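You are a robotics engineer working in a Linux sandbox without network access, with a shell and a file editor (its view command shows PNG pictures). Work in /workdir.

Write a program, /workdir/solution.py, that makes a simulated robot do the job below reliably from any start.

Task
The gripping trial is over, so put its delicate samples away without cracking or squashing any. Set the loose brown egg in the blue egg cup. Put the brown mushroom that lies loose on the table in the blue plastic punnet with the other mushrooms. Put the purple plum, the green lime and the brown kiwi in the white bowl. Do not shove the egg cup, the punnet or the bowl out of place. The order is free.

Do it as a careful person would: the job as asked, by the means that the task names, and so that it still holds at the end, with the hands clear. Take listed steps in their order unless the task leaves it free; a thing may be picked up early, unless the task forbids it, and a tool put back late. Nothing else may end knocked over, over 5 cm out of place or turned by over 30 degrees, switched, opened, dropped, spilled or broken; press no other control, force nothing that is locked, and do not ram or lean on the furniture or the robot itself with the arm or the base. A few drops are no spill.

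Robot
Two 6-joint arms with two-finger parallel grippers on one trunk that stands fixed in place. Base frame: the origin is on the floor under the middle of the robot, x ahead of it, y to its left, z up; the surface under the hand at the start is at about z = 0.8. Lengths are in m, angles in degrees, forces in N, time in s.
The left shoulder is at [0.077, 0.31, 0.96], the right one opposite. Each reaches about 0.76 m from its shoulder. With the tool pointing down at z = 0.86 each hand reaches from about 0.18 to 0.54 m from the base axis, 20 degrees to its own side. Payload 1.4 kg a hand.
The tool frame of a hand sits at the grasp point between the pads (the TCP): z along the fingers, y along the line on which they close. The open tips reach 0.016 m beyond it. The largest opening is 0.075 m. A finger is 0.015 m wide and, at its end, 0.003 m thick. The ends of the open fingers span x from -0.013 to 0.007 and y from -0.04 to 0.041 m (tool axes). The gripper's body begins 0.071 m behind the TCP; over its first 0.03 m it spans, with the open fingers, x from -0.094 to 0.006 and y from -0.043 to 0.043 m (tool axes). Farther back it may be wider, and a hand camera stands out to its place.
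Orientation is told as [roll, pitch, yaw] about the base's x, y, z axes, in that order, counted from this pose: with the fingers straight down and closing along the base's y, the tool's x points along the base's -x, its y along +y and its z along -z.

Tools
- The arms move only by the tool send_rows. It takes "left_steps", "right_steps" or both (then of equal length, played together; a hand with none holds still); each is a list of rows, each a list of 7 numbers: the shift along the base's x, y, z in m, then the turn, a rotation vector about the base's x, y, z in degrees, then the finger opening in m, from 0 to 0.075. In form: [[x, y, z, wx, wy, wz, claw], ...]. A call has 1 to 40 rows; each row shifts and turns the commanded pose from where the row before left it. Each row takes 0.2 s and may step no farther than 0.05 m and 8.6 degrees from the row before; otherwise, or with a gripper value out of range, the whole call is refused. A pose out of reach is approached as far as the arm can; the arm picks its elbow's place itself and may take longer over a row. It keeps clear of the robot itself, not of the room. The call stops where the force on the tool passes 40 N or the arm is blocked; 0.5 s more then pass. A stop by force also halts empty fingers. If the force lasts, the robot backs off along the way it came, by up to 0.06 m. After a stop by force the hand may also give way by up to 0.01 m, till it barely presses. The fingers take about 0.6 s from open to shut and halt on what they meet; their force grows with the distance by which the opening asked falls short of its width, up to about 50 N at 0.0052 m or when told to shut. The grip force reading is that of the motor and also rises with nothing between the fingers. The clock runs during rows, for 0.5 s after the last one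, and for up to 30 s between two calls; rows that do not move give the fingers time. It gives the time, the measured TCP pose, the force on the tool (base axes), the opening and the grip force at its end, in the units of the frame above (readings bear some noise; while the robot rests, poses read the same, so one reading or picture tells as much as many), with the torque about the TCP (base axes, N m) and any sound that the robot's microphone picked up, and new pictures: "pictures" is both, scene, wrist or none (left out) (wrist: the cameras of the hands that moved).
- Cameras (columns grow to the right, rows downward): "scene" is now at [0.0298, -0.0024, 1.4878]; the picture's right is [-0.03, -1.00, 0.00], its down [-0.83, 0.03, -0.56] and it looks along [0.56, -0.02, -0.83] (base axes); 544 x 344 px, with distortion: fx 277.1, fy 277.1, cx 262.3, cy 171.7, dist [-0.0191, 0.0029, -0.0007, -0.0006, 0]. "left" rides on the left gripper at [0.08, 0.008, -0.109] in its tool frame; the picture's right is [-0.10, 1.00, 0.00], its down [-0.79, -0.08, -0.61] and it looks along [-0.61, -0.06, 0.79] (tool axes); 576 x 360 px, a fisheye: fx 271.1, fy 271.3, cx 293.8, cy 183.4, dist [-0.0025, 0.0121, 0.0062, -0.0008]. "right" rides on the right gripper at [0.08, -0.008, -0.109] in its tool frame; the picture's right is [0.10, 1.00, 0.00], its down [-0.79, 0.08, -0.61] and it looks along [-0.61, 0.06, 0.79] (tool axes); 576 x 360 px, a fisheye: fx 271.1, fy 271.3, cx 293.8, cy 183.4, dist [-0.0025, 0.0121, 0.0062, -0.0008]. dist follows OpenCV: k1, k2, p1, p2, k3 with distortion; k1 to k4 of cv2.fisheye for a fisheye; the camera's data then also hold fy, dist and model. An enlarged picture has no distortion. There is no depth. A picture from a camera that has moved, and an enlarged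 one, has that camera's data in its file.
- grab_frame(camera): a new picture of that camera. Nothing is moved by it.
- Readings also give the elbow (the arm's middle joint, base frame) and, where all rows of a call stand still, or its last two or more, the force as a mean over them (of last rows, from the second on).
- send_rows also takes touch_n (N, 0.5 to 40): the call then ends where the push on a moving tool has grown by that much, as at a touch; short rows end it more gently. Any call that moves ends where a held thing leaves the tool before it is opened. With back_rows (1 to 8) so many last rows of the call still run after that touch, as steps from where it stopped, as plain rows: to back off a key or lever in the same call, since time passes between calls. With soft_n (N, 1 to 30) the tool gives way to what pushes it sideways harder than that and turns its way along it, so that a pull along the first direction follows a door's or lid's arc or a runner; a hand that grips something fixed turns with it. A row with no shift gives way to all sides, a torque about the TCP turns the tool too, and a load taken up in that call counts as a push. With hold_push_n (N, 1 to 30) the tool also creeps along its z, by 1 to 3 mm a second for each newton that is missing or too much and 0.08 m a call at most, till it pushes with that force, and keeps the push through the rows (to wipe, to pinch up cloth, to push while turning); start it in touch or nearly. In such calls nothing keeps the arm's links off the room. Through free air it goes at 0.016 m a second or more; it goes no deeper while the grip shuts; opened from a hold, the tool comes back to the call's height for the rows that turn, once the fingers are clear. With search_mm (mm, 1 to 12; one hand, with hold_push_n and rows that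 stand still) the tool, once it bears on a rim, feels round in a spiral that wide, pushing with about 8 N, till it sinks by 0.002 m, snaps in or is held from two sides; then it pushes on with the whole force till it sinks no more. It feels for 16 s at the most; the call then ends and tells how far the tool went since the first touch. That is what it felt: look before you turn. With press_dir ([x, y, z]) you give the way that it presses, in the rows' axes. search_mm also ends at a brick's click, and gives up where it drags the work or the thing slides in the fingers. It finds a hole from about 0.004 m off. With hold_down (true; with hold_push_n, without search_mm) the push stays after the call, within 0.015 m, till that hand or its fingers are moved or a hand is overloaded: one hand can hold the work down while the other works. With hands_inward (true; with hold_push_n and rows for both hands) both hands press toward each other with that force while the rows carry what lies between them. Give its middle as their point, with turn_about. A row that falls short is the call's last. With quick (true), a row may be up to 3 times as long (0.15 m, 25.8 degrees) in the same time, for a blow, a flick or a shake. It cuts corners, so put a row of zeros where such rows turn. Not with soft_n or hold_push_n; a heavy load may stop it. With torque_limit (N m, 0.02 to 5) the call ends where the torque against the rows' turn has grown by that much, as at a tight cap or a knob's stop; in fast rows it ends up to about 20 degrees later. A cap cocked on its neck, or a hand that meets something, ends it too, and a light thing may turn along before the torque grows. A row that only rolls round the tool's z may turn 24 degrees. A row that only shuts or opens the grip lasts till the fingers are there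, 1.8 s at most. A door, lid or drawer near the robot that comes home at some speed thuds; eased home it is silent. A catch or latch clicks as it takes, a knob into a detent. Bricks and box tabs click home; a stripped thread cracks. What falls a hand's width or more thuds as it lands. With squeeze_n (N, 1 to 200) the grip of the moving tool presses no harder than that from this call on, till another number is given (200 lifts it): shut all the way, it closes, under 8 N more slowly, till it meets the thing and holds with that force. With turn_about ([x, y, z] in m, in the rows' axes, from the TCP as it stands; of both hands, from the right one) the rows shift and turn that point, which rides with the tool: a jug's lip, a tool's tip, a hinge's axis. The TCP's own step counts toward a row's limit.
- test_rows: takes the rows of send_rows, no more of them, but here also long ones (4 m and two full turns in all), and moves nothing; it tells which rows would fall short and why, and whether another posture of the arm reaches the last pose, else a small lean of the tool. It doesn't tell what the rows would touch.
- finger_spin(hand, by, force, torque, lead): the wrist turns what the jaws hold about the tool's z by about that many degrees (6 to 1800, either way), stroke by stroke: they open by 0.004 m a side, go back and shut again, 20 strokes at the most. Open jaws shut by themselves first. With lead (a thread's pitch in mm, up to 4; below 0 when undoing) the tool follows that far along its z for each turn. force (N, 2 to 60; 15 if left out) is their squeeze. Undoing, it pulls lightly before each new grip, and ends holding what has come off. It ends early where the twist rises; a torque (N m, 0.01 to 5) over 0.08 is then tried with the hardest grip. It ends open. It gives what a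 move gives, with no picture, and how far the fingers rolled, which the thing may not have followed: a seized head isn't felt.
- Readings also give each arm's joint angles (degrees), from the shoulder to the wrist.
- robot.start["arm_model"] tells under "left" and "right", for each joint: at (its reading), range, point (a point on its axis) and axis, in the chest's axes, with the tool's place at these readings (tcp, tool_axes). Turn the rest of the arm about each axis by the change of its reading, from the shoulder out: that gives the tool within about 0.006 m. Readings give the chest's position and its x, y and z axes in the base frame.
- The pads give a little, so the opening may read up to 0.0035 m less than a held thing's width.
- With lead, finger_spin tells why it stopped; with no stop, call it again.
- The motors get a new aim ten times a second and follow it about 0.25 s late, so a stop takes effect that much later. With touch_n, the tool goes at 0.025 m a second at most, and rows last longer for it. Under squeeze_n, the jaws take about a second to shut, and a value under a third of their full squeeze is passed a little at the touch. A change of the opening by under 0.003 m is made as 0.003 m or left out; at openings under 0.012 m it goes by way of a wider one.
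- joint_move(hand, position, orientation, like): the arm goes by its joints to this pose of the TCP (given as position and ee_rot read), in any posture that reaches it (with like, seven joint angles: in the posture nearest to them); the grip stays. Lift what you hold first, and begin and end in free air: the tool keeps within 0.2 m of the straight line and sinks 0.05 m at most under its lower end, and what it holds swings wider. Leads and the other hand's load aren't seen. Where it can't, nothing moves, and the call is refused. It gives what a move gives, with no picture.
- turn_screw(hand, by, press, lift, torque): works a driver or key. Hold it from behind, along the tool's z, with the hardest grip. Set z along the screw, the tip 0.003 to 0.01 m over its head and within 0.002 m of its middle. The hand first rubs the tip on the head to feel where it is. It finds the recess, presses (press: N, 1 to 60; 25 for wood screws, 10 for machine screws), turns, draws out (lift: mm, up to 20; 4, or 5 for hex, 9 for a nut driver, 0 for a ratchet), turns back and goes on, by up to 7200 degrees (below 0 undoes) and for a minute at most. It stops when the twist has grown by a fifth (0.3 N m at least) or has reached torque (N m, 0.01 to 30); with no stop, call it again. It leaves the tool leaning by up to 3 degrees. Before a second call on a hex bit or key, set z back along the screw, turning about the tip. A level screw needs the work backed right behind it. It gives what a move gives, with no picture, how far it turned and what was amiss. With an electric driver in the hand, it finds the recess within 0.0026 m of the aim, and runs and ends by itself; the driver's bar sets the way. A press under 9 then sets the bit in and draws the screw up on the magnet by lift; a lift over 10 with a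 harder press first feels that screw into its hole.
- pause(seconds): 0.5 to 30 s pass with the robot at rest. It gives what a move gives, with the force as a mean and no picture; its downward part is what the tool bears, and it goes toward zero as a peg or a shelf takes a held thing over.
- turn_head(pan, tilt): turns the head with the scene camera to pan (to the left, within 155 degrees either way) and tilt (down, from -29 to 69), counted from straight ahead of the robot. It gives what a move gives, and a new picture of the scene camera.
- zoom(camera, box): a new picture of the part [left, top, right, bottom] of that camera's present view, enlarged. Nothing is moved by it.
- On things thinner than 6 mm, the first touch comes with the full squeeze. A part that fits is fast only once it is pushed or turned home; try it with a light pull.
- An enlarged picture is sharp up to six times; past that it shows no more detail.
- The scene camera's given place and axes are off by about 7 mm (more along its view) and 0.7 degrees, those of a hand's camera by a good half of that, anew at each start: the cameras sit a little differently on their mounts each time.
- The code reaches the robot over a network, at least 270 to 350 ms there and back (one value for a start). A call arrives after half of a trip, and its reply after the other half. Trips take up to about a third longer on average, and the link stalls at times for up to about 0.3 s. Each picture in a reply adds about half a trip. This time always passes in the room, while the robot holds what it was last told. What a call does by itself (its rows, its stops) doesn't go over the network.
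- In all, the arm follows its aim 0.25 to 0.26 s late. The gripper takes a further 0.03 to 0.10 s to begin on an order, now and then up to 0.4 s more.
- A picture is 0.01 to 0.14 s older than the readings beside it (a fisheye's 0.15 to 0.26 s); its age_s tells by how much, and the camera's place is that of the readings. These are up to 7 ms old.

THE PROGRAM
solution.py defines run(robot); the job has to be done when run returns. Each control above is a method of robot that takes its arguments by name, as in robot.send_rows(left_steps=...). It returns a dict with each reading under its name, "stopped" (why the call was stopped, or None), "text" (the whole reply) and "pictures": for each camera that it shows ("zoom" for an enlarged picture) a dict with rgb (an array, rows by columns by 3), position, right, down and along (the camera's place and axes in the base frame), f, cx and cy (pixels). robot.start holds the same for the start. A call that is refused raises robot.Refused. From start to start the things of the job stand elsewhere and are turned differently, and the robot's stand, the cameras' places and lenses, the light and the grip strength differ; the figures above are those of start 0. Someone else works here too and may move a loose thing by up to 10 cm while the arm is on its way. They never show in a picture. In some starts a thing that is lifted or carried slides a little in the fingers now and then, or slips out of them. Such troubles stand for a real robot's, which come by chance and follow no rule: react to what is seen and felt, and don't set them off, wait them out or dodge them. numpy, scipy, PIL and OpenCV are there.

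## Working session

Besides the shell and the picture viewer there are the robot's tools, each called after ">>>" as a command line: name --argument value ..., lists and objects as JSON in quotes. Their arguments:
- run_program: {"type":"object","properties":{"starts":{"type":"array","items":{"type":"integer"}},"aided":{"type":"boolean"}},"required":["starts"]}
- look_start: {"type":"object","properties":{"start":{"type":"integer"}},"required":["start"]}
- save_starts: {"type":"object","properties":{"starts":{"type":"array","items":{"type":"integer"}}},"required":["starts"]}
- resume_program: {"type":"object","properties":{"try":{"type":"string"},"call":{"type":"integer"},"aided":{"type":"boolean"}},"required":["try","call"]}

Start 0 reads:
time: 0.0
left_position: [0.3517, 0.5072, 0.8916]
left_ee_rot: [0.8, -0.1, 0.3]
left_ft_force: [-0.3, -0.7, -0.4]
left_moment: [0.03, 0.01, -0.02]
left_opening: 0.0749
left_grasp_force: 0.0
left_joint angles: [-31.5, 28.8, 0.0, 88.5, 62.2, 90.6, -31.1]
left_elbow: [0.1859, 0.3771, 1.1911]
right_position: [0.3976, -0.3028, 0.8847]
right_ee_rot: [-0.4, -0.1, 0.1]
right_ft_force: [-0.8, -0.3, -0.5]
right_moment: [-0.02, -0.02, 0.0]
right_opening: 0.0749
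right_grasp_force: 0.1
right_joint angles: [-0.2, 26.8, 0.0, 93.3, 59.8, 90.4, -0.3]
right_elbow: [0.1991, -0.301, 1.1959]
chest position: [0.0001, 0.0, 0.9601]
chest axes: [[1.0, 0.0, 0.0], [0.0, 1.0, 0.0], [0.0, 0.0, 1.0]]
head pan, tilt: [-1.8, 55.8]
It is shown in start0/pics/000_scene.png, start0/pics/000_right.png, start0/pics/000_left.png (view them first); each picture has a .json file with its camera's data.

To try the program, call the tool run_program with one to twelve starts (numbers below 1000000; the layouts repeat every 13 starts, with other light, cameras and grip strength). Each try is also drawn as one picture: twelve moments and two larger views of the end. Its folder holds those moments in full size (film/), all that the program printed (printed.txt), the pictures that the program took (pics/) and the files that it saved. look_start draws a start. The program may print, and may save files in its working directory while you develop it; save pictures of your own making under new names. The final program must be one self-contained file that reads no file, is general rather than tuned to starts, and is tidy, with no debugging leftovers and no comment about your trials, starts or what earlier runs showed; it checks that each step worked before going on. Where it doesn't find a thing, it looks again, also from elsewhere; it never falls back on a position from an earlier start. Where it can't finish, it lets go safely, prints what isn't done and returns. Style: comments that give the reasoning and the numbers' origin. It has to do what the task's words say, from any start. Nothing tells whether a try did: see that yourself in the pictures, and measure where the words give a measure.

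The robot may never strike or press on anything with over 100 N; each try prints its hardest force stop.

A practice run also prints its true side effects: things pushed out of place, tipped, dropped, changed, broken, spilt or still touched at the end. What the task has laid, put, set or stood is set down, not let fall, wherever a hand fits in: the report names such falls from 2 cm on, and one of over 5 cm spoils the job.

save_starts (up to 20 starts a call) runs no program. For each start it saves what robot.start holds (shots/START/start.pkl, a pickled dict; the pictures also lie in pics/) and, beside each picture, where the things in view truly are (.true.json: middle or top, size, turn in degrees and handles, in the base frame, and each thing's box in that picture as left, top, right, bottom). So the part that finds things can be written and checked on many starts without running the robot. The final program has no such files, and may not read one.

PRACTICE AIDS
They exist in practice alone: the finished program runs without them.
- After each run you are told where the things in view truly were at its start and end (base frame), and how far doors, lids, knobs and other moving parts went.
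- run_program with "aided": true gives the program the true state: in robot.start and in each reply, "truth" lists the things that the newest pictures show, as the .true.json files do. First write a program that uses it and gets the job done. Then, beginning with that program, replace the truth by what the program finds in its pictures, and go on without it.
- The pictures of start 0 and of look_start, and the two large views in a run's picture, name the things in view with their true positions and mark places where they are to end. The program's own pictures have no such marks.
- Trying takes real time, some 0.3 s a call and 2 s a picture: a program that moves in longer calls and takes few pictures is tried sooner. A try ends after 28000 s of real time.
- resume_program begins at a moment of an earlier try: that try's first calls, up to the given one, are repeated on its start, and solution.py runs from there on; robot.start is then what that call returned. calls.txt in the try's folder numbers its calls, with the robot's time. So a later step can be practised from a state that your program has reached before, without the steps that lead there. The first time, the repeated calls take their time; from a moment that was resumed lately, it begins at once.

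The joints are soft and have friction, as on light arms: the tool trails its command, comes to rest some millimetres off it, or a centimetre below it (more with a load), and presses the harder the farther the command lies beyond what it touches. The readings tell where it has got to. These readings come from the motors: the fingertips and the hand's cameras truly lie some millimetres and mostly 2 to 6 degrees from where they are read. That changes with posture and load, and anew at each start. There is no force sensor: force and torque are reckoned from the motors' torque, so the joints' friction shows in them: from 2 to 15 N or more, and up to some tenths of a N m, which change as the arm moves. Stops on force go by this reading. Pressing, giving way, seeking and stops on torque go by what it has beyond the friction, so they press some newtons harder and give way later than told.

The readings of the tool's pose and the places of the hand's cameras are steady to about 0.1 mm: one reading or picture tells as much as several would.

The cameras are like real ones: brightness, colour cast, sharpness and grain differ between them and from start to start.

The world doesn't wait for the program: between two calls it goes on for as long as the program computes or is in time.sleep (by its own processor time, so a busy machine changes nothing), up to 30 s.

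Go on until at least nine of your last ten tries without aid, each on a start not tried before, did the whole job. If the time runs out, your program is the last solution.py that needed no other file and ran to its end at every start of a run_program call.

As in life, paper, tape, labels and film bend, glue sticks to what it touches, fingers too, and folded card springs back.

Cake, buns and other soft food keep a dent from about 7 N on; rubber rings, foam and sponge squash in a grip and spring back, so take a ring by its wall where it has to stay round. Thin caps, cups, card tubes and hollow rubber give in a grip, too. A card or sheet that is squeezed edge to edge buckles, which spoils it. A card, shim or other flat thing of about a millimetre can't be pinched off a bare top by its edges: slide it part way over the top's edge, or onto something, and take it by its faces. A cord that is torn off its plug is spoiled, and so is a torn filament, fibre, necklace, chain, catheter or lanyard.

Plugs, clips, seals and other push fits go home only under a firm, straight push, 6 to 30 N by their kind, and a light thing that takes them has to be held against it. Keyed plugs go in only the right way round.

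```bash
cd /workdir; ls -laR . | head -50; cat start0/pics/*.json; nproc; free -g; python3 -c "import cv2, numpy, scipy; print(cv2.__version__, numpy.__version__, scipy.__version__)"; python3 --version; pip list 2>/dev/null
```

```text
.:
total 16
drwxr-xr-x  4 agent agent 4096 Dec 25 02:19 .
drwxr-xr-x 22 root  root  4096 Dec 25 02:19 ..
drwxr-xr-x  2 agent agent 4096 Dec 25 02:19 pics
drwxr-xr-x  3 agent agent 4096 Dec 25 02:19 start0

./pics:
total 8
drwxr-xr-x 2 agent agent 4096 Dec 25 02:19 .
drwxr-xr-x 4 agent agent 4096 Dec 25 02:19 ..

./start0:
total 12
drwxr-xr-x 3 agent agent 4096 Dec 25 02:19 .
drwxr-xr-x 4 agent agent 4096 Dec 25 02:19 ..
drwxr-xr-x 2 agent agent 4096 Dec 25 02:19 pics

./start0/pics:
total 792
drwxr-xr-x 2 agent agent   4096 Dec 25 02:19 .
drwxr-xr-x 3 agent agent   4096 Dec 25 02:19 ..
-rw-r--r-- 1 agent agent    275 Jan  1  1970 000_left.json
-rw-r--r-- 1 agent agent 251392 Jan  1  1970 000_left.png
-rw-r--r-- 1 agent agent    274 Jan  1  1970 000_right.json
-rw-r--r-- 1 agent agent 273700 Jan  1  1970 000_right.png
-rw-r--r-- 1 agent agent    278 Jan  1  1970 000_scene.json
-rw-r--r-- 1 agent agent 258139 Jan  1  1970 000_scene.png
{"position": [0.2722, 0.5145, 1.001], "right": [0.0919, 0.9957, 0.0141], "down": [0.7865, -0.0811, 0.6122], "along": [0.6107, -0.0452, -0.7906], "f": 271.1, "cx": 293.8, "cy": 183.4, "fy": 271.3, "dist": [-0.0025, 0.0121, 0.0062, -0.0008], "model": "fisheye", "age_s": 0.163}{"position": [0.3176, -0.3101, 0.9935], "right": [-0.0993, 0.9951, -0.0065], "down": [0.7857, 0.0825, 0.613], "along": [0.6105, 0.0557, -0.79], "f": 271.1, "cx": 293.8, "cy": 183.4, "fy": 271.3, "dist": [-0.0025, 0.0121, 0.0062, -0.0008], "model": "fisheye", "age_s": 0.247}{"position": [0.0298, -0.0024, 1.4878], "right": [-0.0314, -0.9995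, 0.0], "down": [-0.8266, 0.026, -0.5622], "along": [0.5619, -0.0176, -0.827], "f": 277.1, "cx": 262.3, "cy": 171.7, "fy": 277.1, "dist": [-0.0191, 0.0029, -0.0007, -0.0006, 0], "model": "radial", "age_s": 0.042}2
               total        used        free      shared  buff/cache   available
Mem:               3           0           3           0           0           3
Swap:              0           0           0
4.12.0 2.3.5 1.16.1
Python 3.13.15
```

View /workdir/start0/pics/000_scene.png

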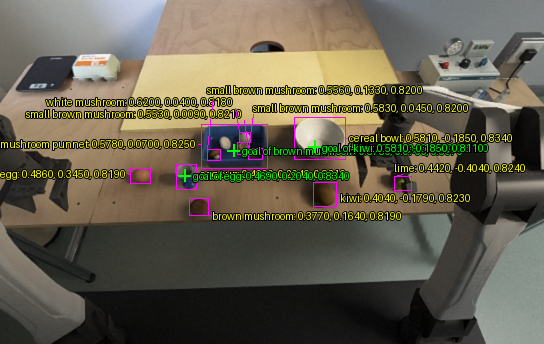

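View /workdir/start0/pics/000_right.png

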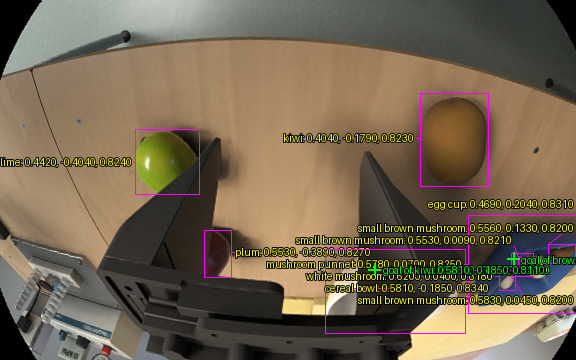

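View /workdir/start0/pics/000_left.png

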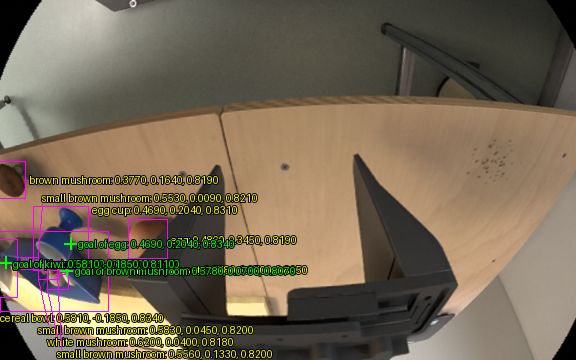

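>>> save_starts --starts '[0,1,2,3,4,5,6,7,8,9,10,11,12,13,14,15,16,17,18,19]'

```text
shots/0: start.pkl, pics/000_scene.true.json, pics/000_right.true.json, pics/000_left.true.json
shots/1: start.pkl, pics/000_scene.true.json, pics/000_right.true.json, pics/000_left.true.json
shots/2: start.pkl, pics/000_scene.true.json, pics/000_right.true.json, pics/000_left.true.json
shots/3: start.pkl, pics/000_scene.true.json, pics/000_right.true.json, pics/000_left.true.json
shots/4: start.pkl, pics/000_scene.true.json, pics/000_right.true.json, pics/000_left.true.json
shots/5: start.pkl, pics/000_scene.true.json, pics/000_right.true.json, pics/000_left.true.json
shots/6: start.pkl, pics/000_scene.true.json, pics/000_right.true.json, pics/000_left.true.json
shots/7: start.pkl, pics/000_scene.true.json, pics/000_right.true.json, pics/000_left.true.json
shots/8: start.pkl, pics/000_scene.true.json, pics/000_right.true.json, pics/000_left.true.json
shots/9: start.pkl, pics/000_scene.true.json, pics/000_right.true.json, pics/000_left.true.json
shots/10: start.pkl, pics/000_scene.true.json, pics/000_right.true.json, pics/000_left.true.json
shots/11: start.pkl, pics/000_scene.true.json, pics/000_right.true.json, pics/000_left.true.json
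shots/12: start.pkl, pics/000_scene.true.json, pics/000_right.true.json, pics/000_left.true.json
shots/13: start.pkl, pics/000_scene.true.json, pics/000_right.true.json, pics/000_left.true.json
shots/14: start.pkl, pics/000_scene.true.json, pics/000_right.true.json, pics/000_left.true.json
shots/15: start.pkl, pics/000_scene.true.json, pics/000_right.true.json, pics/000_left.true.json
shots/16: start.pkl, pics/000_scene.true.json, pics/000_right.true.json, pics/000_left.true.json
shots/17: start.pkl, pics/000_scene.true.json, pics/000_right.true.json, pics/000_left.true.json
shots/18: start.pkl, pics/000_scene.true.json, pics/000_right.true.json, pics/000_left.true.json
shots/19: start.pkl, pics/000_scene.true.json, pics/000_right.true.json, pics/000_left.true.json
```

```bash
cd /workdir; ls -R shots/0; cat shots/0/pics/000_scene.true.json; echo; cat shots/0/pics/000_right.true.json; python3 -c "
import pickle
d=pickle.load(open('shots/0/start.pkl','rb'))
for k,v in d.items():
    if k=='pictures':
        for c,p in v.items(): print(c,{a:(b if a!='rgb' else b.shape) for a,b in p.items()})
    else: print(k,repr(v))
"
```

```text
shots/0:
pics
start.pkl

shots/0/pics:
000_left.json
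000_left.png
000_left.true.json
000_right.json
000_right.png
000_right.true.json
000_scene.json
000_scene.png
000_scene.true.json
{"time_s": 0.0, "things": [{"name": "egg", "centre": [0.486, 0.345, 0.819], "size": [0.043, 0.043, 0.057], "yaw": 170.0, "tilt": 98, "foot_top_z": [0.788, 0.851], "box": [130, 168, 150, 183]}, {"name": "egg cup", "centre": [0.469, 0.204, 0.831], "size": [0.05, 0.05, 0.062], "yaw": -169.0, "tilt": 0, "foot_top_z": [0.8, 0.862], "box": [176, 164, 196, 189]}, {"name": "brown mushroom", "centre": [0.377, 0.164, 0.819], "size": [0.049, 0.048, 0.038], "yaw": -33.0, "tilt": 0, "foot_top_z": [0.8, 0.838], "box": [189, 198, 208, 215]}, {"name": "mushroom punnet", "centre": [0.578, 0.07, 0.825], "size": [0.18, 0.13, 0.05], "yaw": -90.0, "tilt": 0, "foot_top_z": [0.8, 0.85], "box": [201, 124, 267, 168]}, {"name": "plum", "centre": [0.553, -0.389, 0.827], "corners": [[0.569, -0.37, 0.823], [0.536, -0.37, 0.819], [0.535, -0.408, 0.829], [0.568, -0.408, 0.834]], "top_z": 0.854}, {"name": "cereal bowl", "centre": [0.581, -0.185, 0.834], "size": [0.15, 0.148, 0.068], "yaw": 90.0, "tilt": 0, "foot_top_z": [0.8, 0.868], "box": [294, 117, 345, 159]}, {"name": "lime", "centre": [0.442, -0.404, 0.824], "corners": [[0.47, -0.403, 0.821], [0.451, -0.378, 0.82], [0.415, -0.404, 0.826], [0.435, -0.43, 0.819]], "top_z": 0.847, "box": [394, 176, 411, 190]}, {"name": "kiwi", "centre": [0.404, -0.179, 0.823], "corners": [[0.437, -0.187, 0.822], [0.421, -0.151, 0.821], [0.371, -0.173, 0.82], [0.388, -0.207, 0.82]], "top_z": 0.847, "box": [313, 182, 336, 206]}, {"name": "small brown mushroom", "centre": [0.553, 0.009, 0.821], "size": [0.045, 0.044, 0.035], "yaw": -50.0, "tilt": 166, "foot_top_z": [0.798, 0.844], "box": [248, 148, 262, 159]}, {"name": "small brown mushroom",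 "centre": [0.583, 0.045, 0.82], "size": [0.04, 0.041, 0.032], "yaw": 42.0, "tilt": 161, "foot_top_z": [0.797, 0.843], "box": [237, 142, 249, 154]}, {"name": "white mushroom", "centre": [0.62, 0.04, 0.818], "size": [0.039, 0.038, 0.03], "yaw": -132.0, "tilt": 53, "foot_top_z": [0.791, 0.845], "box": [239, 132, 250, 142]}, {"name": "small brown mushroom", "centre": [0.556, 0.133, 0.82], "size": [0.042, 0.045, 0.034], "yaw": 109.0, "tilt": 52, "foot_top_z": [0.785, 0.855], "box": [207, 149, 220, 160]}]}
{"time_s": 0.0, "things": [{"name": "egg", "centre": [0.486, 0.345, 0.819], "size": [0.043, 0.043, 0.057], "yaw": 170.0, "tilt": 98, "foot_top_z": [0.788, 0.851]}, {"name": "egg cup", "centre": [0.469, 0.204, 0.831], "size": [0.05, 0.05, 0.062], "yaw": -169.0, "tilt": 0, "foot_top_z": [0.8, 0.862], "box": [596, 190, 610, 215]}, {"name": "brown mushroom", "centre": [0.377, 0.164, 0.819], "size": [0.049, 0.048, 0.038], "yaw": -33.0, "tilt": 0, "foot_top_z": [0.8, 0.838]}, {"name": "mushroom punnet", "centre": [0.578, 0.07, 0.825], "size": [0.18, 0.13, 0.05], "yaw": -90.0, "tilt": 0, "foot_top_z": [0.8, 0.85], "box": [468, 215, 598, 313]}, {"name": "plum", "centre": [0.553, -0.389, 0.827], "corners": [[0.569, -0.37, 0.823], [0.536, -0.37, 0.819], [0.535, -0.408, 0.829], [0.568, -0.408, 0.834]], "top_z": 0.854, "box": [204, 230, 231, 277]}, {"name": "cereal bowl", "centre": [0.581, -0.185, 0.834], "size": [0.15, 0.148, 0.068], "yaw": 90.0, "tilt": 0, "foot_top_z": [0.8, 0.868], "box": [325, 249, 465, 333]}, {"name": "lime", "centre": [0.442, -0.404, 0.824], "corners": [[0.47, -0.403, 0.821], [0.451, -0.378, 0.82], [0.415, -0.404, 0.826], [0.435, -0.43, 0.819]], "top_z": 0.847, "box": [135, 129, 199, 194]}, {"name": "kiwi", "centre": [0.404, -0.179, 0.823], "corners": [[0.437, -0.187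, 0.822], [0.421, -0.151, 0.821], [0.371, -0.173, 0.82], [0.388, -0.207, 0.82]], "top_z": 0.847, "box": [420, 93, 488, 186]}, {"name": "small brown mushroom", "centre": [0.553, 0.009, 0.821], "size": [0.045, 0.044, 0.035], "yaw": -50.0, "tilt": 166, "foot_top_z": [0.798, 0.844], "box": [518, 257, 526, 265]}, {"name": "small brown mushroom", "centre": [0.583, 0.045, 0.82], "size": [0.04, 0.041, 0.032], "yaw": 42.0, "tilt": 161, "foot_top_z": [0.797, 0.843], "box": [511, 253, 533, 276]}, {"name": "white mushroom", "centre": [0.62, 0.04, 0.818], "size": [0.039, 0.038, 0.03], "yaw": -132.0, "tilt": 53, "foot_top_z": [0.791, 0.845], "box": [499, 270, 515, 290]}, {"name": "small brown mushroom", "centre": [0.556, 0.133, 0.82], "size": [0.042, 0.045, 0.034], "yaw": 109.0, "tilt": 52, "foot_top_z": [0.785, 0.855], "box": [548, 244, 575, 263]}]}stopped None
text 'time: 0.0\nleft_position: [0.3517, 0.5072, 0.8916]\nleft_ee_rot: [0.8, -0.1, 0.3]\nleft_ft_force: [-0.3, -0.7, -0.4]\nleft_moment: [0.03, 0.01, -0.02]\nleft_opening: 0.0749\nleft_grasp_force: 0.0\nleft_joint angles: [-31.5, 28.8, 0.0, 88.5, 62.2, 90.6, -31.1]\nleft_elbow: [0.1859, 0.3771, 1.1911]\nright_position: [0.3976, -0.3028, 0.8847]\nright_ee_rot: [-0.4, -0.1, 0.1]\nright_ft_force: [-0.8, -0.3, -0.5]\nright_moment: [-0.02, -0.02, 0.0]\nright_opening: 0.0749\nright_grasp_force: 0.1\nright_joint angles: [-0.2, 26.8, 0.0, 93.3, 59.8, 90.4, -0.3]\nright_elbow: [0.1991, -0.301, 1.1959]\nchest position: [0.0001, 0.0, 0.9601]\nchest axes: [[1.0, 0.0, 0.0], [0.0, 1.0, 0.0], [0.0, 0.0, 1.0]]\nhead pan, tilt: [-1.8, 55.8]'
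time 0.0
left_position [0.3517, 0.5072, 0.8916]
left_ee_rot [0.8, -0.1, 0.3]
left_ft_force [-0.3, -0.7, -0.4]
left_moment [0.03, 0.01, -0.02]
left_opening 0.0749
left_grasp_force 0.0
left_joint angles [-31.5, 28.8, 0.0, 88.5, 62.2, 90.6, -31.1]
left_elbow [0.1859, 0.3771, 1.1911]
right_position [0.3976, -0.3028, 0.8847]
right_ee_rot [-0.4, -0.1, 0.1]
right_ft_force [-0.8, -0.3, -0.5]
right_moment [-0.02, -0.02, 0.0]
right_opening 0.0749
right_grasp_force 0.1
right_joint angles [-0.2, 26.8, 0.0, 93.3, 59.8, 90.4, -0.3]
right_elbow [0.1991, -0.301, 1.1959]
chest position [0.0001, 0.0, 0.9601]
chest axes [[1.0, 0.0, 0.0], [0.0, 1.0, 0.0], [0.0, 0.0, 1.0]]
head pan, tilt [-1.8, 55.8]
scene {'position': array([ 0.0298, -0.0024,  1.4878]), 'right': array([-0.0314, -0.9995,  0.    ]), 'down': array([-0.8266,  0.026 , -0.5622]), 'along': array([ 0.5619, -0.0176, -0.827 ]), 'f': 277.1, 'cx': 262.3, 'cy': 171.7, 'fy': 277.1, 'dist': array([-0.0191,  0.0029, -0.0007, -0.0006,  0.    ]), 'model': 'radial', 'age_s': 0.042, 'rgb': (344, 544, 3)}
right {'position': array([ 0.3176, -0.3101,  0.9935]), 'right': array([-0.0993,  0.9951, -0.0065]), 'down': array([0.7857, 0.0825, 0.613 ]), 'along': array([ 0.6105,  0.0557, -0.79  ]), 'f': 271.1, 'cx': 293.8, 'cy': 183.4, 'fy': 271.3, 'dist': array([-0.0025,  0.0121,  0.0062, -0.0008]), 'model': 'fisheye', 'age_s': 0.247, 'rgb': (360, 576, 3)}
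left {'position': array([0.2722, 0.5145, 1.001 ]), 'right': array([0.0919, 0.9957, 0.0141]), 'down': array([ 0.7865, -0.0811,  0.6122]), 'along': array([ 0.6107, -0.0452, -0.7906]), 'f': 271.1, 'cx': 293.8, 'cy': 183.4, 'fy': 271.3, 'dist': array([-0.0025,  0.0121,  0.0062, -0.0008]), 'model': 'fisheye', 'age_s': 0.163, 'rgb': (360, 576, 3)}
arm_model {'left': {'at': [-31.46, 28.84, 0.0, 88.5, 62.16, 90.63, -31.15], 'range': [[-148.0, 173.0], [-88.0, 118.0], [0.0, 0.0], [2.0, 175.0], [-88.0, 88.0], [2.0, 178.0], [-118.0, 118.0]], 'point': [[0.06, 0.3, -0.0409], [0.0771, 0.3104, 0.0], [0.0771, 0.3104, 0.0], [0.1857, 0.3769, 0.2313], [0.3948, 0.5049, 0.172], [0.4291, 0.5258, 0.0984], [0.3954, 0.5057, 0.0627]], 'axis': [[0.0, 0.0, -1.0], [-0.5219, 0.853, 0.0], [0.0, 0.0, 0.0], [-0.5219, 0.853, 0.0], [-0.5219, 0.853, 0.0], [0.853, 0.5219, 0.0087], [-0.0017, -0.0139, 0.9999]], 'slides': [False, False, False, False, False, False, False], 'tcp': [0.3517, 0.5073, -0.0683], 'tool_axes': [[-1.0, -0.0055, -0.0017], [-0.0056, 0.9999, 0.0139], [0.0017, 0.0139, -0.9999]]}, 'right': {'at': [-0.24, 26.77, 0.0, 93.29, 59.82, 90.35, -0.32], 'range': [[-148.0, 173.0], [-88.0, 118.0], [0.0, 0.0], [2.0, 175.0], [-88.0, 88.0], [2.0, 178.0], [-118.0, 118.0]], 'point': [[0.06, -0.3, -0.0409], [0.08, -0.3001, 0.0], [0.08, -0.3001, 0.0], [0.1989, -0.3006, 0.2357], [0.441, -0.3016, 0.1649], [0.4806, -0.3017, 0.091], [0.4412, -0.3018, 0.0556]], 'axis': [[0.0, 0.0, 1.0], [0.0041, 1.0, 0.0], [0.0, 0.0, 0.0], [0.0041, 1.0, 0.0], [0.0041, 1.0, 0.0], [-1.0, 0.0041, -0.0021], [0.002, -0.0062, -1.0]], 'slides': [False, False, False, False, False, False, False], 'tcp': [0.3975, -0.3027, -0.0754], 'tool_axes': [[-1.0, -0.0014, -0.002], [-0.0014, 1.0, -0.0062], [0.002, -0.0062, -1.0]]}}
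```

```bash
cd /workdir; mkdir -p dev; cat > dev/mont.py <<'E'
import pickle,numpy as np,cv2,sys
ims=[]
for s in range(13):
    d=pickle.load(open(f'shots/{s}/start.pkl','rb'))
    im=d['pictures']['scene']['rgb'][...,::-1].copy()
    cv2.putText(im,str(s),(5,20),0,0.7,(0,255,255),2)
    ims.append(cv2.resize(im,(544,344)))
while len(ims)%3: ims.append(ims[0]*0)
m=np.vstack([np.hstack(ims[i:i+3]) for i in range(0,len(ims),3)])
cv2.imwrite('dev/m1.png',m[:344*3]);cv2.imwrite('dev/m2.png',m[344*3:])
E
python3 dev/mont.py
```

```text
(no output)
```

View /workdir/dev/m1.png

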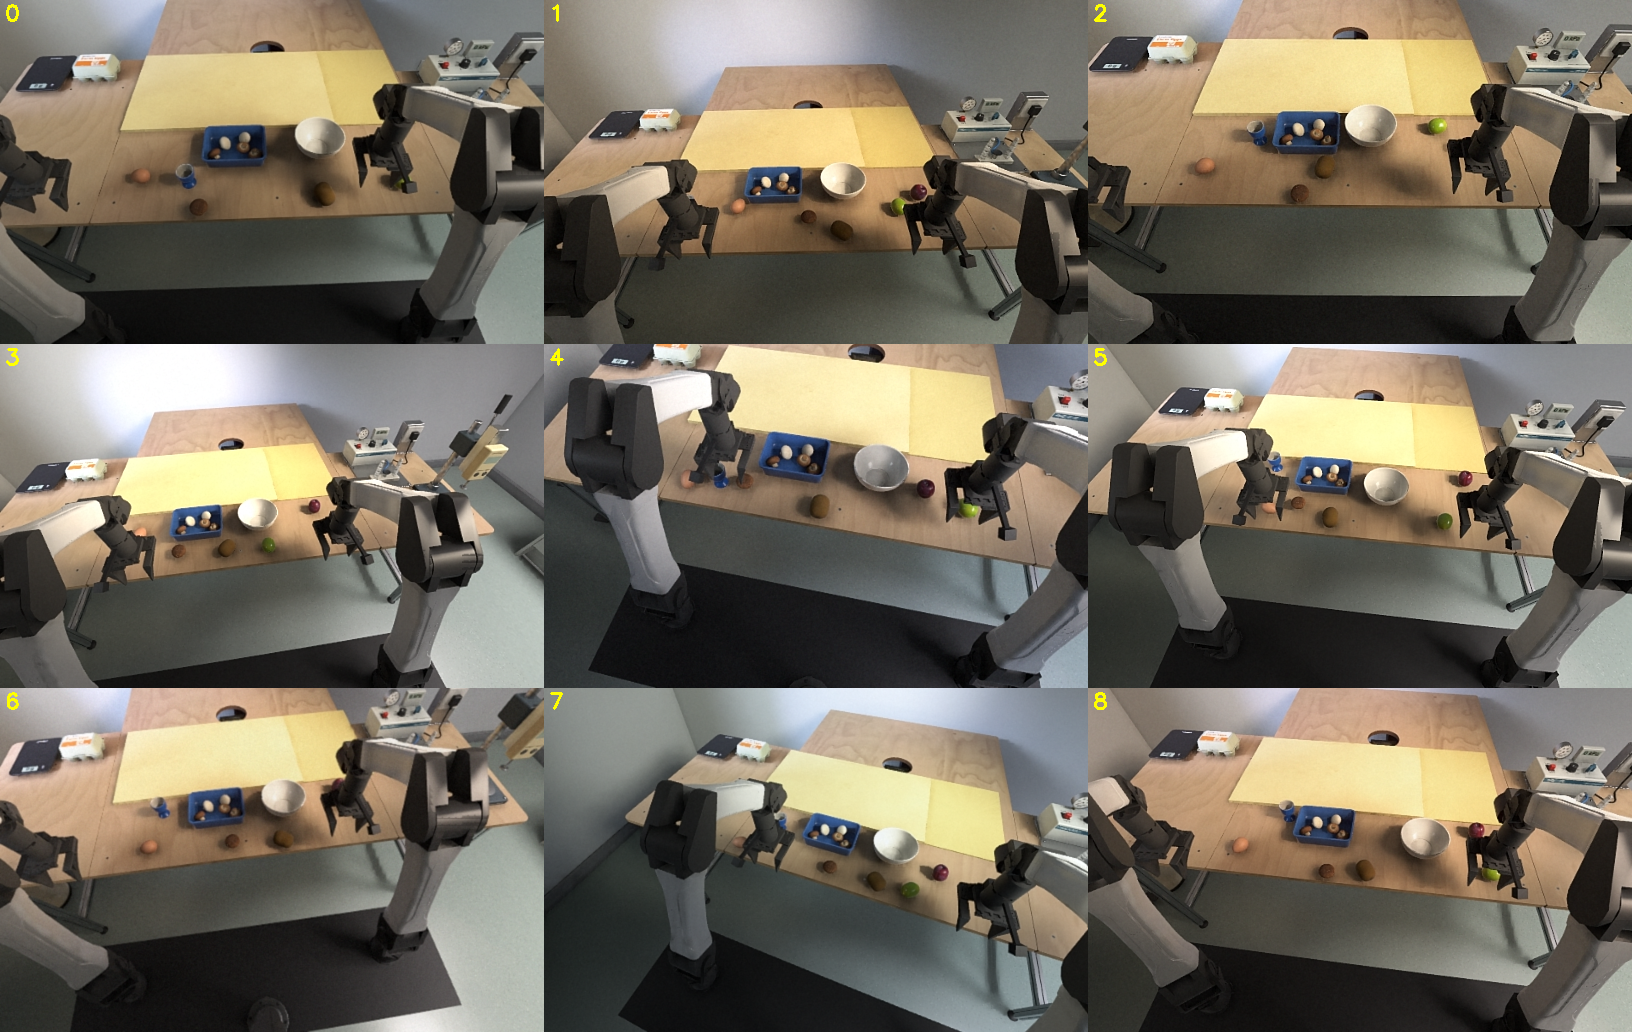

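View /workdir/dev/m2.png

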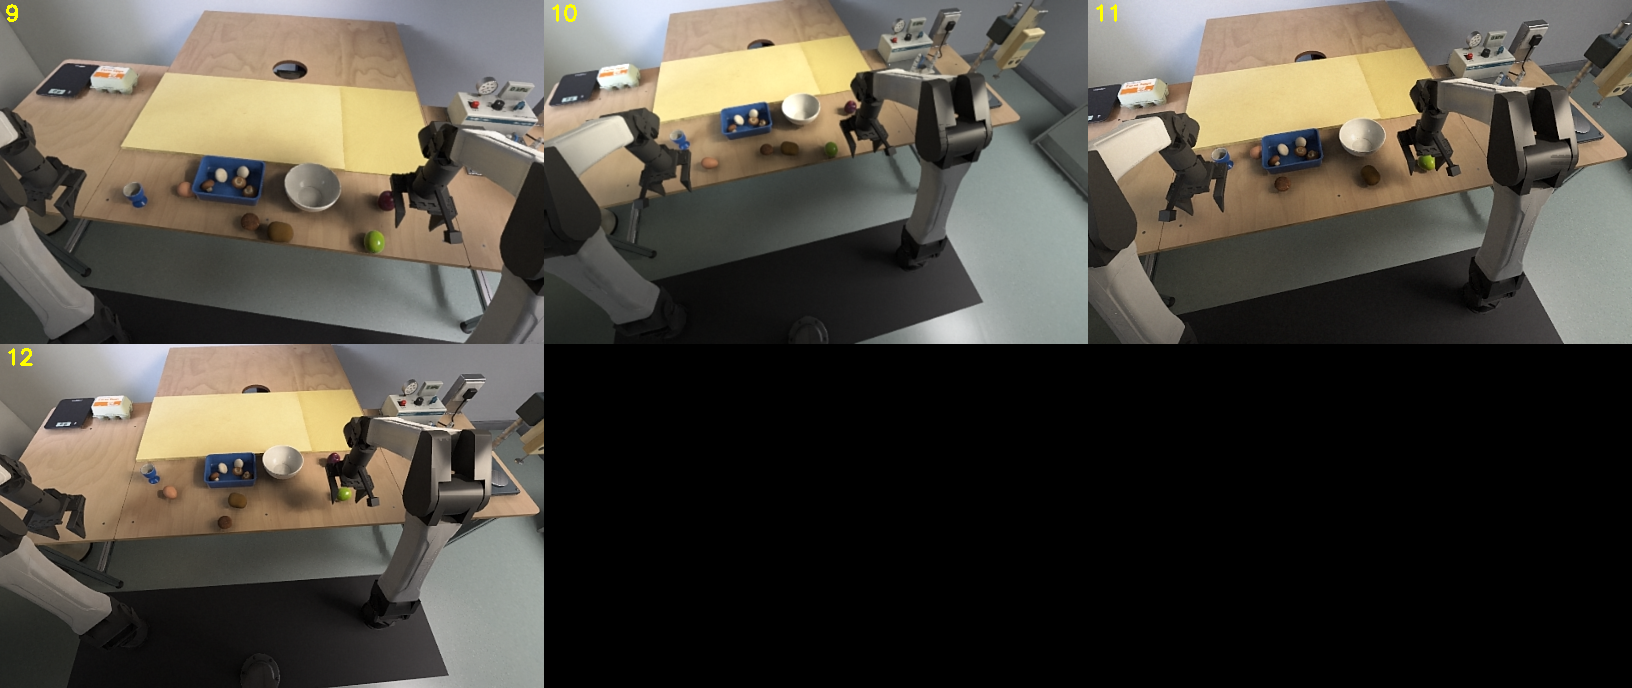

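```bash
cd /workdir; cat > dev/ls.py <<'E'
import pickle,json,numpy as np
for s in range(20):
    d=pickle.load(open(f'shots/{s}/start.pkl','rb'))
    th={}
    for c in ['scene','left','right']:
        for t in json.load(open(f'shots/{s}/pics/000_{c}.true.json'))['things']:
            th[(t['name'],tuple(t['centre']))]=t
    p=d['pictures']['scene']
    print('==',s,d['left_position'],d['left_ee_rot'],d['right_position'],d['right_ee_rot'],d['head pan, tilt'],p['position'],p['f'],p['cx'],p['cy'], d['chest position'],d['pictures']['left']['f'],d['pictures']['left']['rgb'].shape)
    for k,t in sorted(th.items()):
        if s>=14 and 'small' in t['name']: continue
        if 'corners' in t:
            c=np.array(t['corners']);print('   ',t['name'],t['centre'],t['top_z'],np.round(np.linalg.norm(c[0]-c[2]),3),np.round(np.linalg.norm(c[1]-c[3]),3))
        else: print('   ',t['name'],t['centre'],t['size'],t['yaw'],t['tilt'],t['foot_top_z'])
E
python3 dev/ls.py
```

```text
== 0 [0.3517, 0.5072, 0.8916] [0.8, -0.1, 0.3] [0.3976, -0.3028, 0.8847] [-0.4, -0.1, 0.1] [-1.8, 55.8] [ 0.0298 -0.0024  1.4878] 277.1 262.3 171.7 [0.0001, 0.0, 0.9601] 271.1 (360, 576, 3)
    brown mushroom [0.377, 0.164, 0.819] [0.049, 0.048, 0.038] -33.0 0 [0.8, 0.838]
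    cereal bowl [0.581, -0.185, 0.834] [0.15, 0.148, 0.068] 90.0 0 [0.8, 0.868]
    egg [0.486, 0.345, 0.819] [0.043, 0.043, 0.057] 170.0 98 [0.788, 0.851]
    egg cup [0.469, 0.204, 0.831] [0.05, 0.05, 0.062] -169.0 0 [0.8, 0.862]
    kiwi [0.404, -0.179, 0.823] 0.847 0.067 0.065
    lime [0.442, -0.404, 0.824] 0.847 0.055 0.054
    mushroom punnet [0.578, 0.07, 0.825] [0.18, 0.13, 0.05] -90.0 0 [0.8, 0.85]
    plum [0.553, -0.389, 0.827] 0.854 0.051 0.052
    small brown mushroom [0.553, 0.009, 0.821] [0.045, 0.044, 0.035] -50.0 166 [0.798, 0.844]
    small brown mushroom [0.556, 0.133, 0.82] [0.042, 0.045, 0.034] 109.0 52 [0.785, 0.855]
    small brown mushroom [0.583, 0.045, 0.82] [0.04, 0.041, 0.032] 42.0 161 [0.797, 0.843]
    white mushroom [0.62, 0.04, 0.818] [0.039, 0.038, 0.03] -132.0 53 [0.791, 0.845]
== 1 [0.3972, 0.3007, 0.8849] [-0.4, -0.1, 0.0] [0.3951, -0.2997, 0.8844] [-0.3, 0.4, 0.5] [-0.3, 44.6] [ 4.1400e-02 -4.0000e-04  1.5038e+00] 271.7 262.3 171.7 [0.0001, -0.0001, 0.96] 271.1 (360, 576, 3)
    brown mushroom [0.554, 0.007, 0.819] [0.049, 0.048, 0.038] 30.0 0 [0.8, 0.838]
    cereal bowl [0.677, -0.11, 0.834] [0.15, 0.148, 0.068] -90.0 0 [0.8, 0.868]
    egg [0.606, 0.235, 0.819] [0.043, 0.043, 0.057] 65.0 98 [0.788, 0.851]
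    egg cup [0.597, 0.389, 0.831] [0.05, 0.05, 0.062] -69.0 0 [0.8, 0.862]
    kiwi [0.502, -0.09, 0.823] 0.847 0.066 0.065
    lime [0.586, -0.282, 0.824] 0.847 0.055 0.053
    mushroom punnet [0.687, 0.12, 0.825] [0.18, 0.13, 0.05] -90.0 0 [0.8, 0.85]
    plum [0.641, -0.36, 0.827] 0.854 0.051 0.051
    small brown mushroom [0.662, 0.059, 0.821] [0.045, 0.044, 0.035] -50.0 166 [0.798, 0.844]
    small brown mushroom [0.665, 0.183, 0.82] [0.042, 0.045, 0.034] 109.0 52 [0.785, 0.855]
    small brown mushroom [0.692, 0.095, 0.82] [0.04, 0.041, 0.032] 42.0 161 [0.797, 0.843]
    white mushroom [0.707, 0.155, 0.819] [0.043, 0.041, 0.033] 10.0 55 [0.79, 0.848]
    white mushroom [0.729, 0.09, 0.818] [0.039, 0.038, 0.03] -132.0 53 [0.791, 0.845]
== 2 [0.3162, 0.5471, 0.8885] [0.9, -0.1, 0.3] [0.3978, -0.2971, 0.8842] [0.4, -0.1, 0.6] [0.8, 55.5] [3.0200e-02 1.1000e-03 1.4883e+00] 295.0 262.3 171.7 [0.0001, -0.0, 0.96] 271.1 (360, 576, 3)
    brown mushroom [0.421, 0.125, 0.819] [0.049, 0.048, 0.038] -179.0 0 [0.8, 0.838]
    cereal bowl [0.632, -0.064, 0.834] [0.15, 0.148, 0.068] 2.0 0 [0.8, 0.868]
    egg [0.507, 0.402, 0.819] [0.043, 0.043, 0.057] -163.0 109 [0.788, 0.851]
    egg cup [0.618, 0.268, 0.831] [0.05, 0.05, 0.062] 53.0 0 [0.8, 0.862]
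    kiwi [0.505, 0.064, 0.823] 0.847 0.066 0.067
    lime [0.662, -0.272, 0.824] 0.847 0.054 0.055
    mushroom punnet [0.624, 0.12, 0.825] [0.18, 0.13, 0.05] -90.0 0 [0.8, 0.85]
    plum [0.577, -0.343, 0.827] 0.854 0.052 0.051
    small brown mushroom [0.599, 0.059, 0.821] [0.045, 0.044, 0.035] -50.0 166 [0.798, 0.844]
== 3 [0.3982, 0.3024, 0.8855] [0.3, -0.3, -0.1] [0.3941, -0.3005, 0.8848] [0.4, 0.8, 0.0] [-7.9, 48.0] [ 0.0374 -0.0115  1.4987] 229.3 262.3 171.7 [0.0001, -0.0, 0.96] 271.1 (360, 576, 3)
    brown mushroom [0.525, 0.214, 0.819] [0.049, 0.048, 0.038] -180.0 0 [0.8, 0.838]
    cereal bowl [0.63, -0.079, 0.834] [0.15, 0.148, 0.068] -90.0 0 [0.8, 0.868]
    egg [0.626, 0.366, 0.82] [0.043, 0.043, 0.057] -94.0 94 [0.79, 0.85]
    egg cup [0.639, 0.443, 0.831] [0.05, 0.05, 0.062] -119.0 0 [0.8, 0.862]
    kiwi [0.513, 0.046, 0.823] 0.847 0.065 0.067
    lime [0.505, -0.101, 0.824] 0.847 0.056 0.053
    mushroom punnet [0.64, 0.151, 0.825] [0.18, 0.13, 0.05] -90.0 0 [0.8, 0.85]
    plum [0.664, -0.316, 0.827] 0.854 0.051 0.051
    small brown mushroom [0.615, 0.09, 0.821] [0.045, 0.044, 0.035] -50.0 166 [0.798, 0.844]
    small brown mushroom [0.618, 0.214, 0.82] [0.042, 0.045, 0.034] 109.0 52 [0.785, 0.855]
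    small brown mushroom [0.645, 0.126, 0.82] [0.04, 0.041, 0.032] 42.0 161 [0.797, 0.843]
    white mushroom [0.66, 0.186, 0.819] [0.043, 0.041, 0.033] 10.0 55 [0.79, 0.848]
    white mushroom [0.682, 0.121, 0.818] [0.039, 0.038, 0.03] -132.0 53 [0.791, 0.845]
== 4 [0.3971, 0.3023, 0.8851] [0.3, 0.0, 0.0] [0.3943, -0.2974, 0.8839] [0.4, 0.7, 0.4] [10.8, 62.0] [0.021  0.0128 1.4801] 284.7 262.3 171.7 [0.0, 0.0, 0.9599] 271.1 (360, 576, 3)
    brown mushroom [0.435, 0.277, 0.819] [0.049, 0.048, 0.038] -5.0 0 [0.8, 0.838]
    cereal bowl [0.53, -0.09, 0.834] [0.15, 0.148, 0.068] 90.0 0 [0.8, 0.868]
    egg [0.412, 0.438, 0.819] [0.043, 0.043, 0.057] -73.0 102 [0.785, 0.854]
    egg cup [0.432, 0.351, 0.831] [0.05, 0.05, 0.062] -112.0 0 [0.8, 0.862]
    kiwi [0.395, 0.055, 0.823] 0.847 0.066 0.065
    lime [0.468, -0.334, 0.824] 0.847 0.055 0.053
    mushroom punnet [0.54, 0.153, 0.825] [0.18, 0.13, 0.05] -90.0 0 [0.8, 0.85]
    plum [0.505, -0.223, 0.827] 0.854 0.051 0.051
    small brown mushroom [0.515, 0.092, 0.821] [0.045, 0.044, 0.035] -50.0 166 [0.798, 0.844]
    small brown mushroom [0.518, 0.216, 0.82] [0.042, 0.045, 0.034] 109.0 52 [0.785, 0.855]
    small brown mushroom [0.545, 0.128, 0.82] [0.04, 0.041, 0.032] 42.0 161 [0.797, 0.843]
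    white mushroom [0.56, 0.188, 0.819] [0.043, 0.041, 0.033] 10.0 55 [0.79, 0.848]
    white mushroom [0.582, 0.123, 0.818] [0.039, 0.038, 0.03] -132.0 53 [0.791, 0.845]
== 5 [0.3947, 0.2999, 0.8852] [-0.6, 0.5, -0.1] [0.3977, -0.302, 0.8845] [-0.1, -0.1, 0.0] [5.5, 56.8] [0.0284 0.0072 1.4866] 243.3 262.3 171.7 [-0.0002, 0.0003, 0.96] 271.1 (360, 576, 3)
    brown mushroom [0.497, 0.241, 0.819] [0.049, 0.048, 0.038] -6.0 0 [0.8, 0.838]
    cereal bowl [0.574, -0.047, 0.834] [0.15, 0.148, 0.068] 67.0 0 [0.8, 0.868]
    egg [0.47, 0.333, 0.819] [0.043, 0.043, 0.057] 2.0 102 [0.785, 0.854]
    egg cup [0.667, 0.366, 0.831] [0.05, 0.05, 0.062] 27.0 0 [0.8, 0.862]
    kiwi [0.451, 0.124, 0.823] 0.847 0.067 0.065
    lime [0.475, -0.242, 0.824] 0.847 0.054 0.055
    mushroom punnet [0.622, 0.17, 0.825] [0.18, 0.13, 0.05] -90.0 0 [0.8, 0.85]
    plum [0.666, -0.333, 0.827] 0.854 0.052 0.051
    small brown mushroom [0.597, 0.109, 0.821] [0.045, 0.044, 0.035] -50.0 166 [0.798, 0.844]
    small brown mushroom [0.6, 0.233, 0.82] [0.042, 0.045, 0.034] 109.0 52 [0.785, 0.855]
    small brown mushroom [0.627, 0.145, 0.82] [0.04, 0.041, 0.032] 42.0 161 [0.797, 0.843]
    white mushroom [0.642, 0.205, 0.819] [0.043, 0.041, 0.033] 10.0 55 [0.79, 0.848]
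    white mushroom [0.664, 0.14, 0.818] [0.039, 0.038, 0.03] -132.0 53 [0.791, 0.845]
== 6 [0.3468, 0.5134, 0.8866] [0.2, -0.5, 0.1] [0.398, -0.2989, 0.8843] [0.0, -0.2, 0.5] [-7.2, 62.1] [ 0.0216 -0.0085  1.48  ] 242.6 262.3 171.7 [0.0001, 0.0, 0.96] 271.1 (360, 576, 3)
    brown mushroom [0.451, 0.044, 0.819] [0.049, 0.048, 0.038] 145.0 0 [0.8, 0.838]
    cereal bowl [0.58, -0.144, 0.834] [0.15, 0.148, 0.068] -90.0 0 [0.8, 0.868]
    egg [0.468, 0.318, 0.819] [0.043, 0.043, 0.057] -148.0 102 [0.785, 0.854]
    egg cup [0.618, 0.282, 0.831] [0.05, 0.05, 0.062] 63.0 0 [0.8, 0.862]
    kiwi [0.434, -0.121, 0.823] 0.847 0.067 0.065
    lime [0.541, -0.379, 0.824] 0.847 0.055 0.054
    mushroom punnet [0.59, 0.086, 0.825] [0.18, 0.13, 0.05] -90.0 0 [0.8, 0.85]
    plum [0.631, -0.36, 0.827] 0.854 0.051 0.052
    small brown mushroom [0.565, 0.025, 0.821] [0.045, 0.044, 0.035] -50.0 166 [0.798, 0.844]
    small brown mushroom [0.568, 0.149, 0.82] [0.042, 0.045, 0.034] 109.0 52 [0.785, 0.855]
    small brown mushroom [0.595, 0.061, 0.82] [0.04, 0.041, 0.032] 42.0 161 [0.797, 0.843]
    white mushroom [0.632, 0.056, 0.818] [0.039, 0.038, 0.03] -132.0 53 [0.791, 0.845]
== 7 [0.3964, 0.2991, 0.8857] [0.1, 0.2, -0.6] [0.3973, -0.3, 0.8845] [-0.5, -0.1, 0.5] [20.5, 53.3] [0.0277 0.0276 1.4913] 245.3 262.3 171.7 [-0.0, 0.0001, 0.9599] 271.1 (360, 576, 3)
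    brown mushroom [0.502, 0.121, 0.819] [0.049, 0.048, 0.038] -30.0 0 [0.8, 0.838]
    cereal bowl [0.642, -0.065, 0.834] [0.15, 0.148, 0.068] -1.0 0 [0.8, 0.868]
    egg [0.492, 0.46, 0.82] [0.043, 0.043, 0.057] -160.0 90 [0.791, 0.849]
    egg cup [0.627, 0.36, 0.831] [0.05, 0.05, 0.062] 133.0 0 [0.8, 0.862]
    kiwi [0.5, -0.037, 0.823] 0.847 0.066 0.065
    lime [0.506, -0.142, 0.824] 0.847 0.053 0.055
    mushroom punnet [0.64, 0.159, 0.825] [0.18, 0.13, 0.05] -90.0 0 [0.8, 0.85]
    plum [0.604, -0.227, 0.827] 0.854 0.051 0.053
    small brown mushroom [0.615, 0.098, 0.821] [0.045, 0.044, 0.035] -50.0 166 [0.798, 0.844]
    small brown mushroom [0.618, 0.222, 0.82] [0.042, 0.045, 0.034] 109.0 52 [0.785, 0.855]
    small brown mushroom [0.645, 0.134, 0.82] [0.04, 0.041, 0.032] 42.0 161 [0.797, 0.843]
    white mushroom [0.66, 0.194, 0.819] [0.043, 0.041, 0.033] 10.0 55 [0.79, 0.848]
    white mushroom [0.682, 0.129, 0.818] [0.039, 0.038, 0.03] -132.0 53 [0.791, 0.845]
== 8 [0.3218, 0.542, 0.8869] [0.8, -0.1, 0.1] [0.3973, -0.3004, 0.8843] [0.5, 0.0, 0.0] [6.8, 55.6] [0.0295 0.0091 1.4882] 258.8 262.3 171.7 [-0.0, 0.0001, 0.9599] 271.1 (360, 576, 3)
    brown mushroom [0.423, 0.129, 0.819] [0.049, 0.048, 0.038] 17.0 0 [0.8, 0.838]
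    cereal bowl [0.558, -0.155, 0.834] [0.15, 0.148, 0.068] 15.0 0 [0.8, 0.868]
    egg [0.485, 0.422, 0.82] [0.043, 0.043, 0.057] -110.0 92 [0.792, 0.848]
    egg cup [0.639, 0.302, 0.831] [0.05, 0.05, 0.062] -56.0 0 [0.8, 0.862]
    kiwi [0.439, 0.015, 0.823] 0.847 0.067 0.066
    lime [0.476, -0.36, 0.824] 0.847 0.056 0.054
    mushroom punnet [0.59, 0.162, 0.825] [0.18, 0.13, 0.05] -90.0 0 [0.8, 0.85]
    plum [0.635, -0.335, 0.827] 0.854 0.052 0.051
    small brown mushroom [0.565, 0.101, 0.821] [0.045, 0.044, 0.035] -50.0 166 [0.798, 0.844]
    small brown mushroom [0.568, 0.225, 0.82] [0.042, 0.045, 0.034] 109.0 52 [0.785, 0.855]
== 9 [0.3001, 0.5658, 0.8883] [1.1, -0.3, 0.2] [0.3974, -0.3007, 0.8845] [0.3, -0.1, 0.0] [8.3, 51.4] [0.034  0.0116 1.4939] 290.1 262.3 171.7 [0.0, 0.0, 0.9601] 271.1 (360, 576, 3)
    brown mushroom [0.386, 0.092, 0.819] [0.049, 0.048, 0.038] -98.0 0 [0.8, 0.838]
    cereal bowl [0.495, -0.06, 0.834] [0.15, 0.148, 0.068] -90.0 0 [0.8, 0.868]
    egg [0.462, 0.287, 0.819] [0.043, 0.043, 0.057] -23.0 98 [0.788, 0.851]
    egg cup [0.417, 0.415, 0.831] [0.05, 0.05, 0.062] -15.0 0 [0.8, 0.862]
    kiwi [0.367, 0.011, 0.823] 0.847 0.066 0.066Traceback (most recent call last):
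  File "/workdir/dev/ls.py", line 14, in <module>
    else: print('   ',t['name'],t['centre'],t['size'],t['yaw'],t['tilt'],t['foot_top_z'])
                                            ~^^^^^^^^
KeyError: 'size'
```

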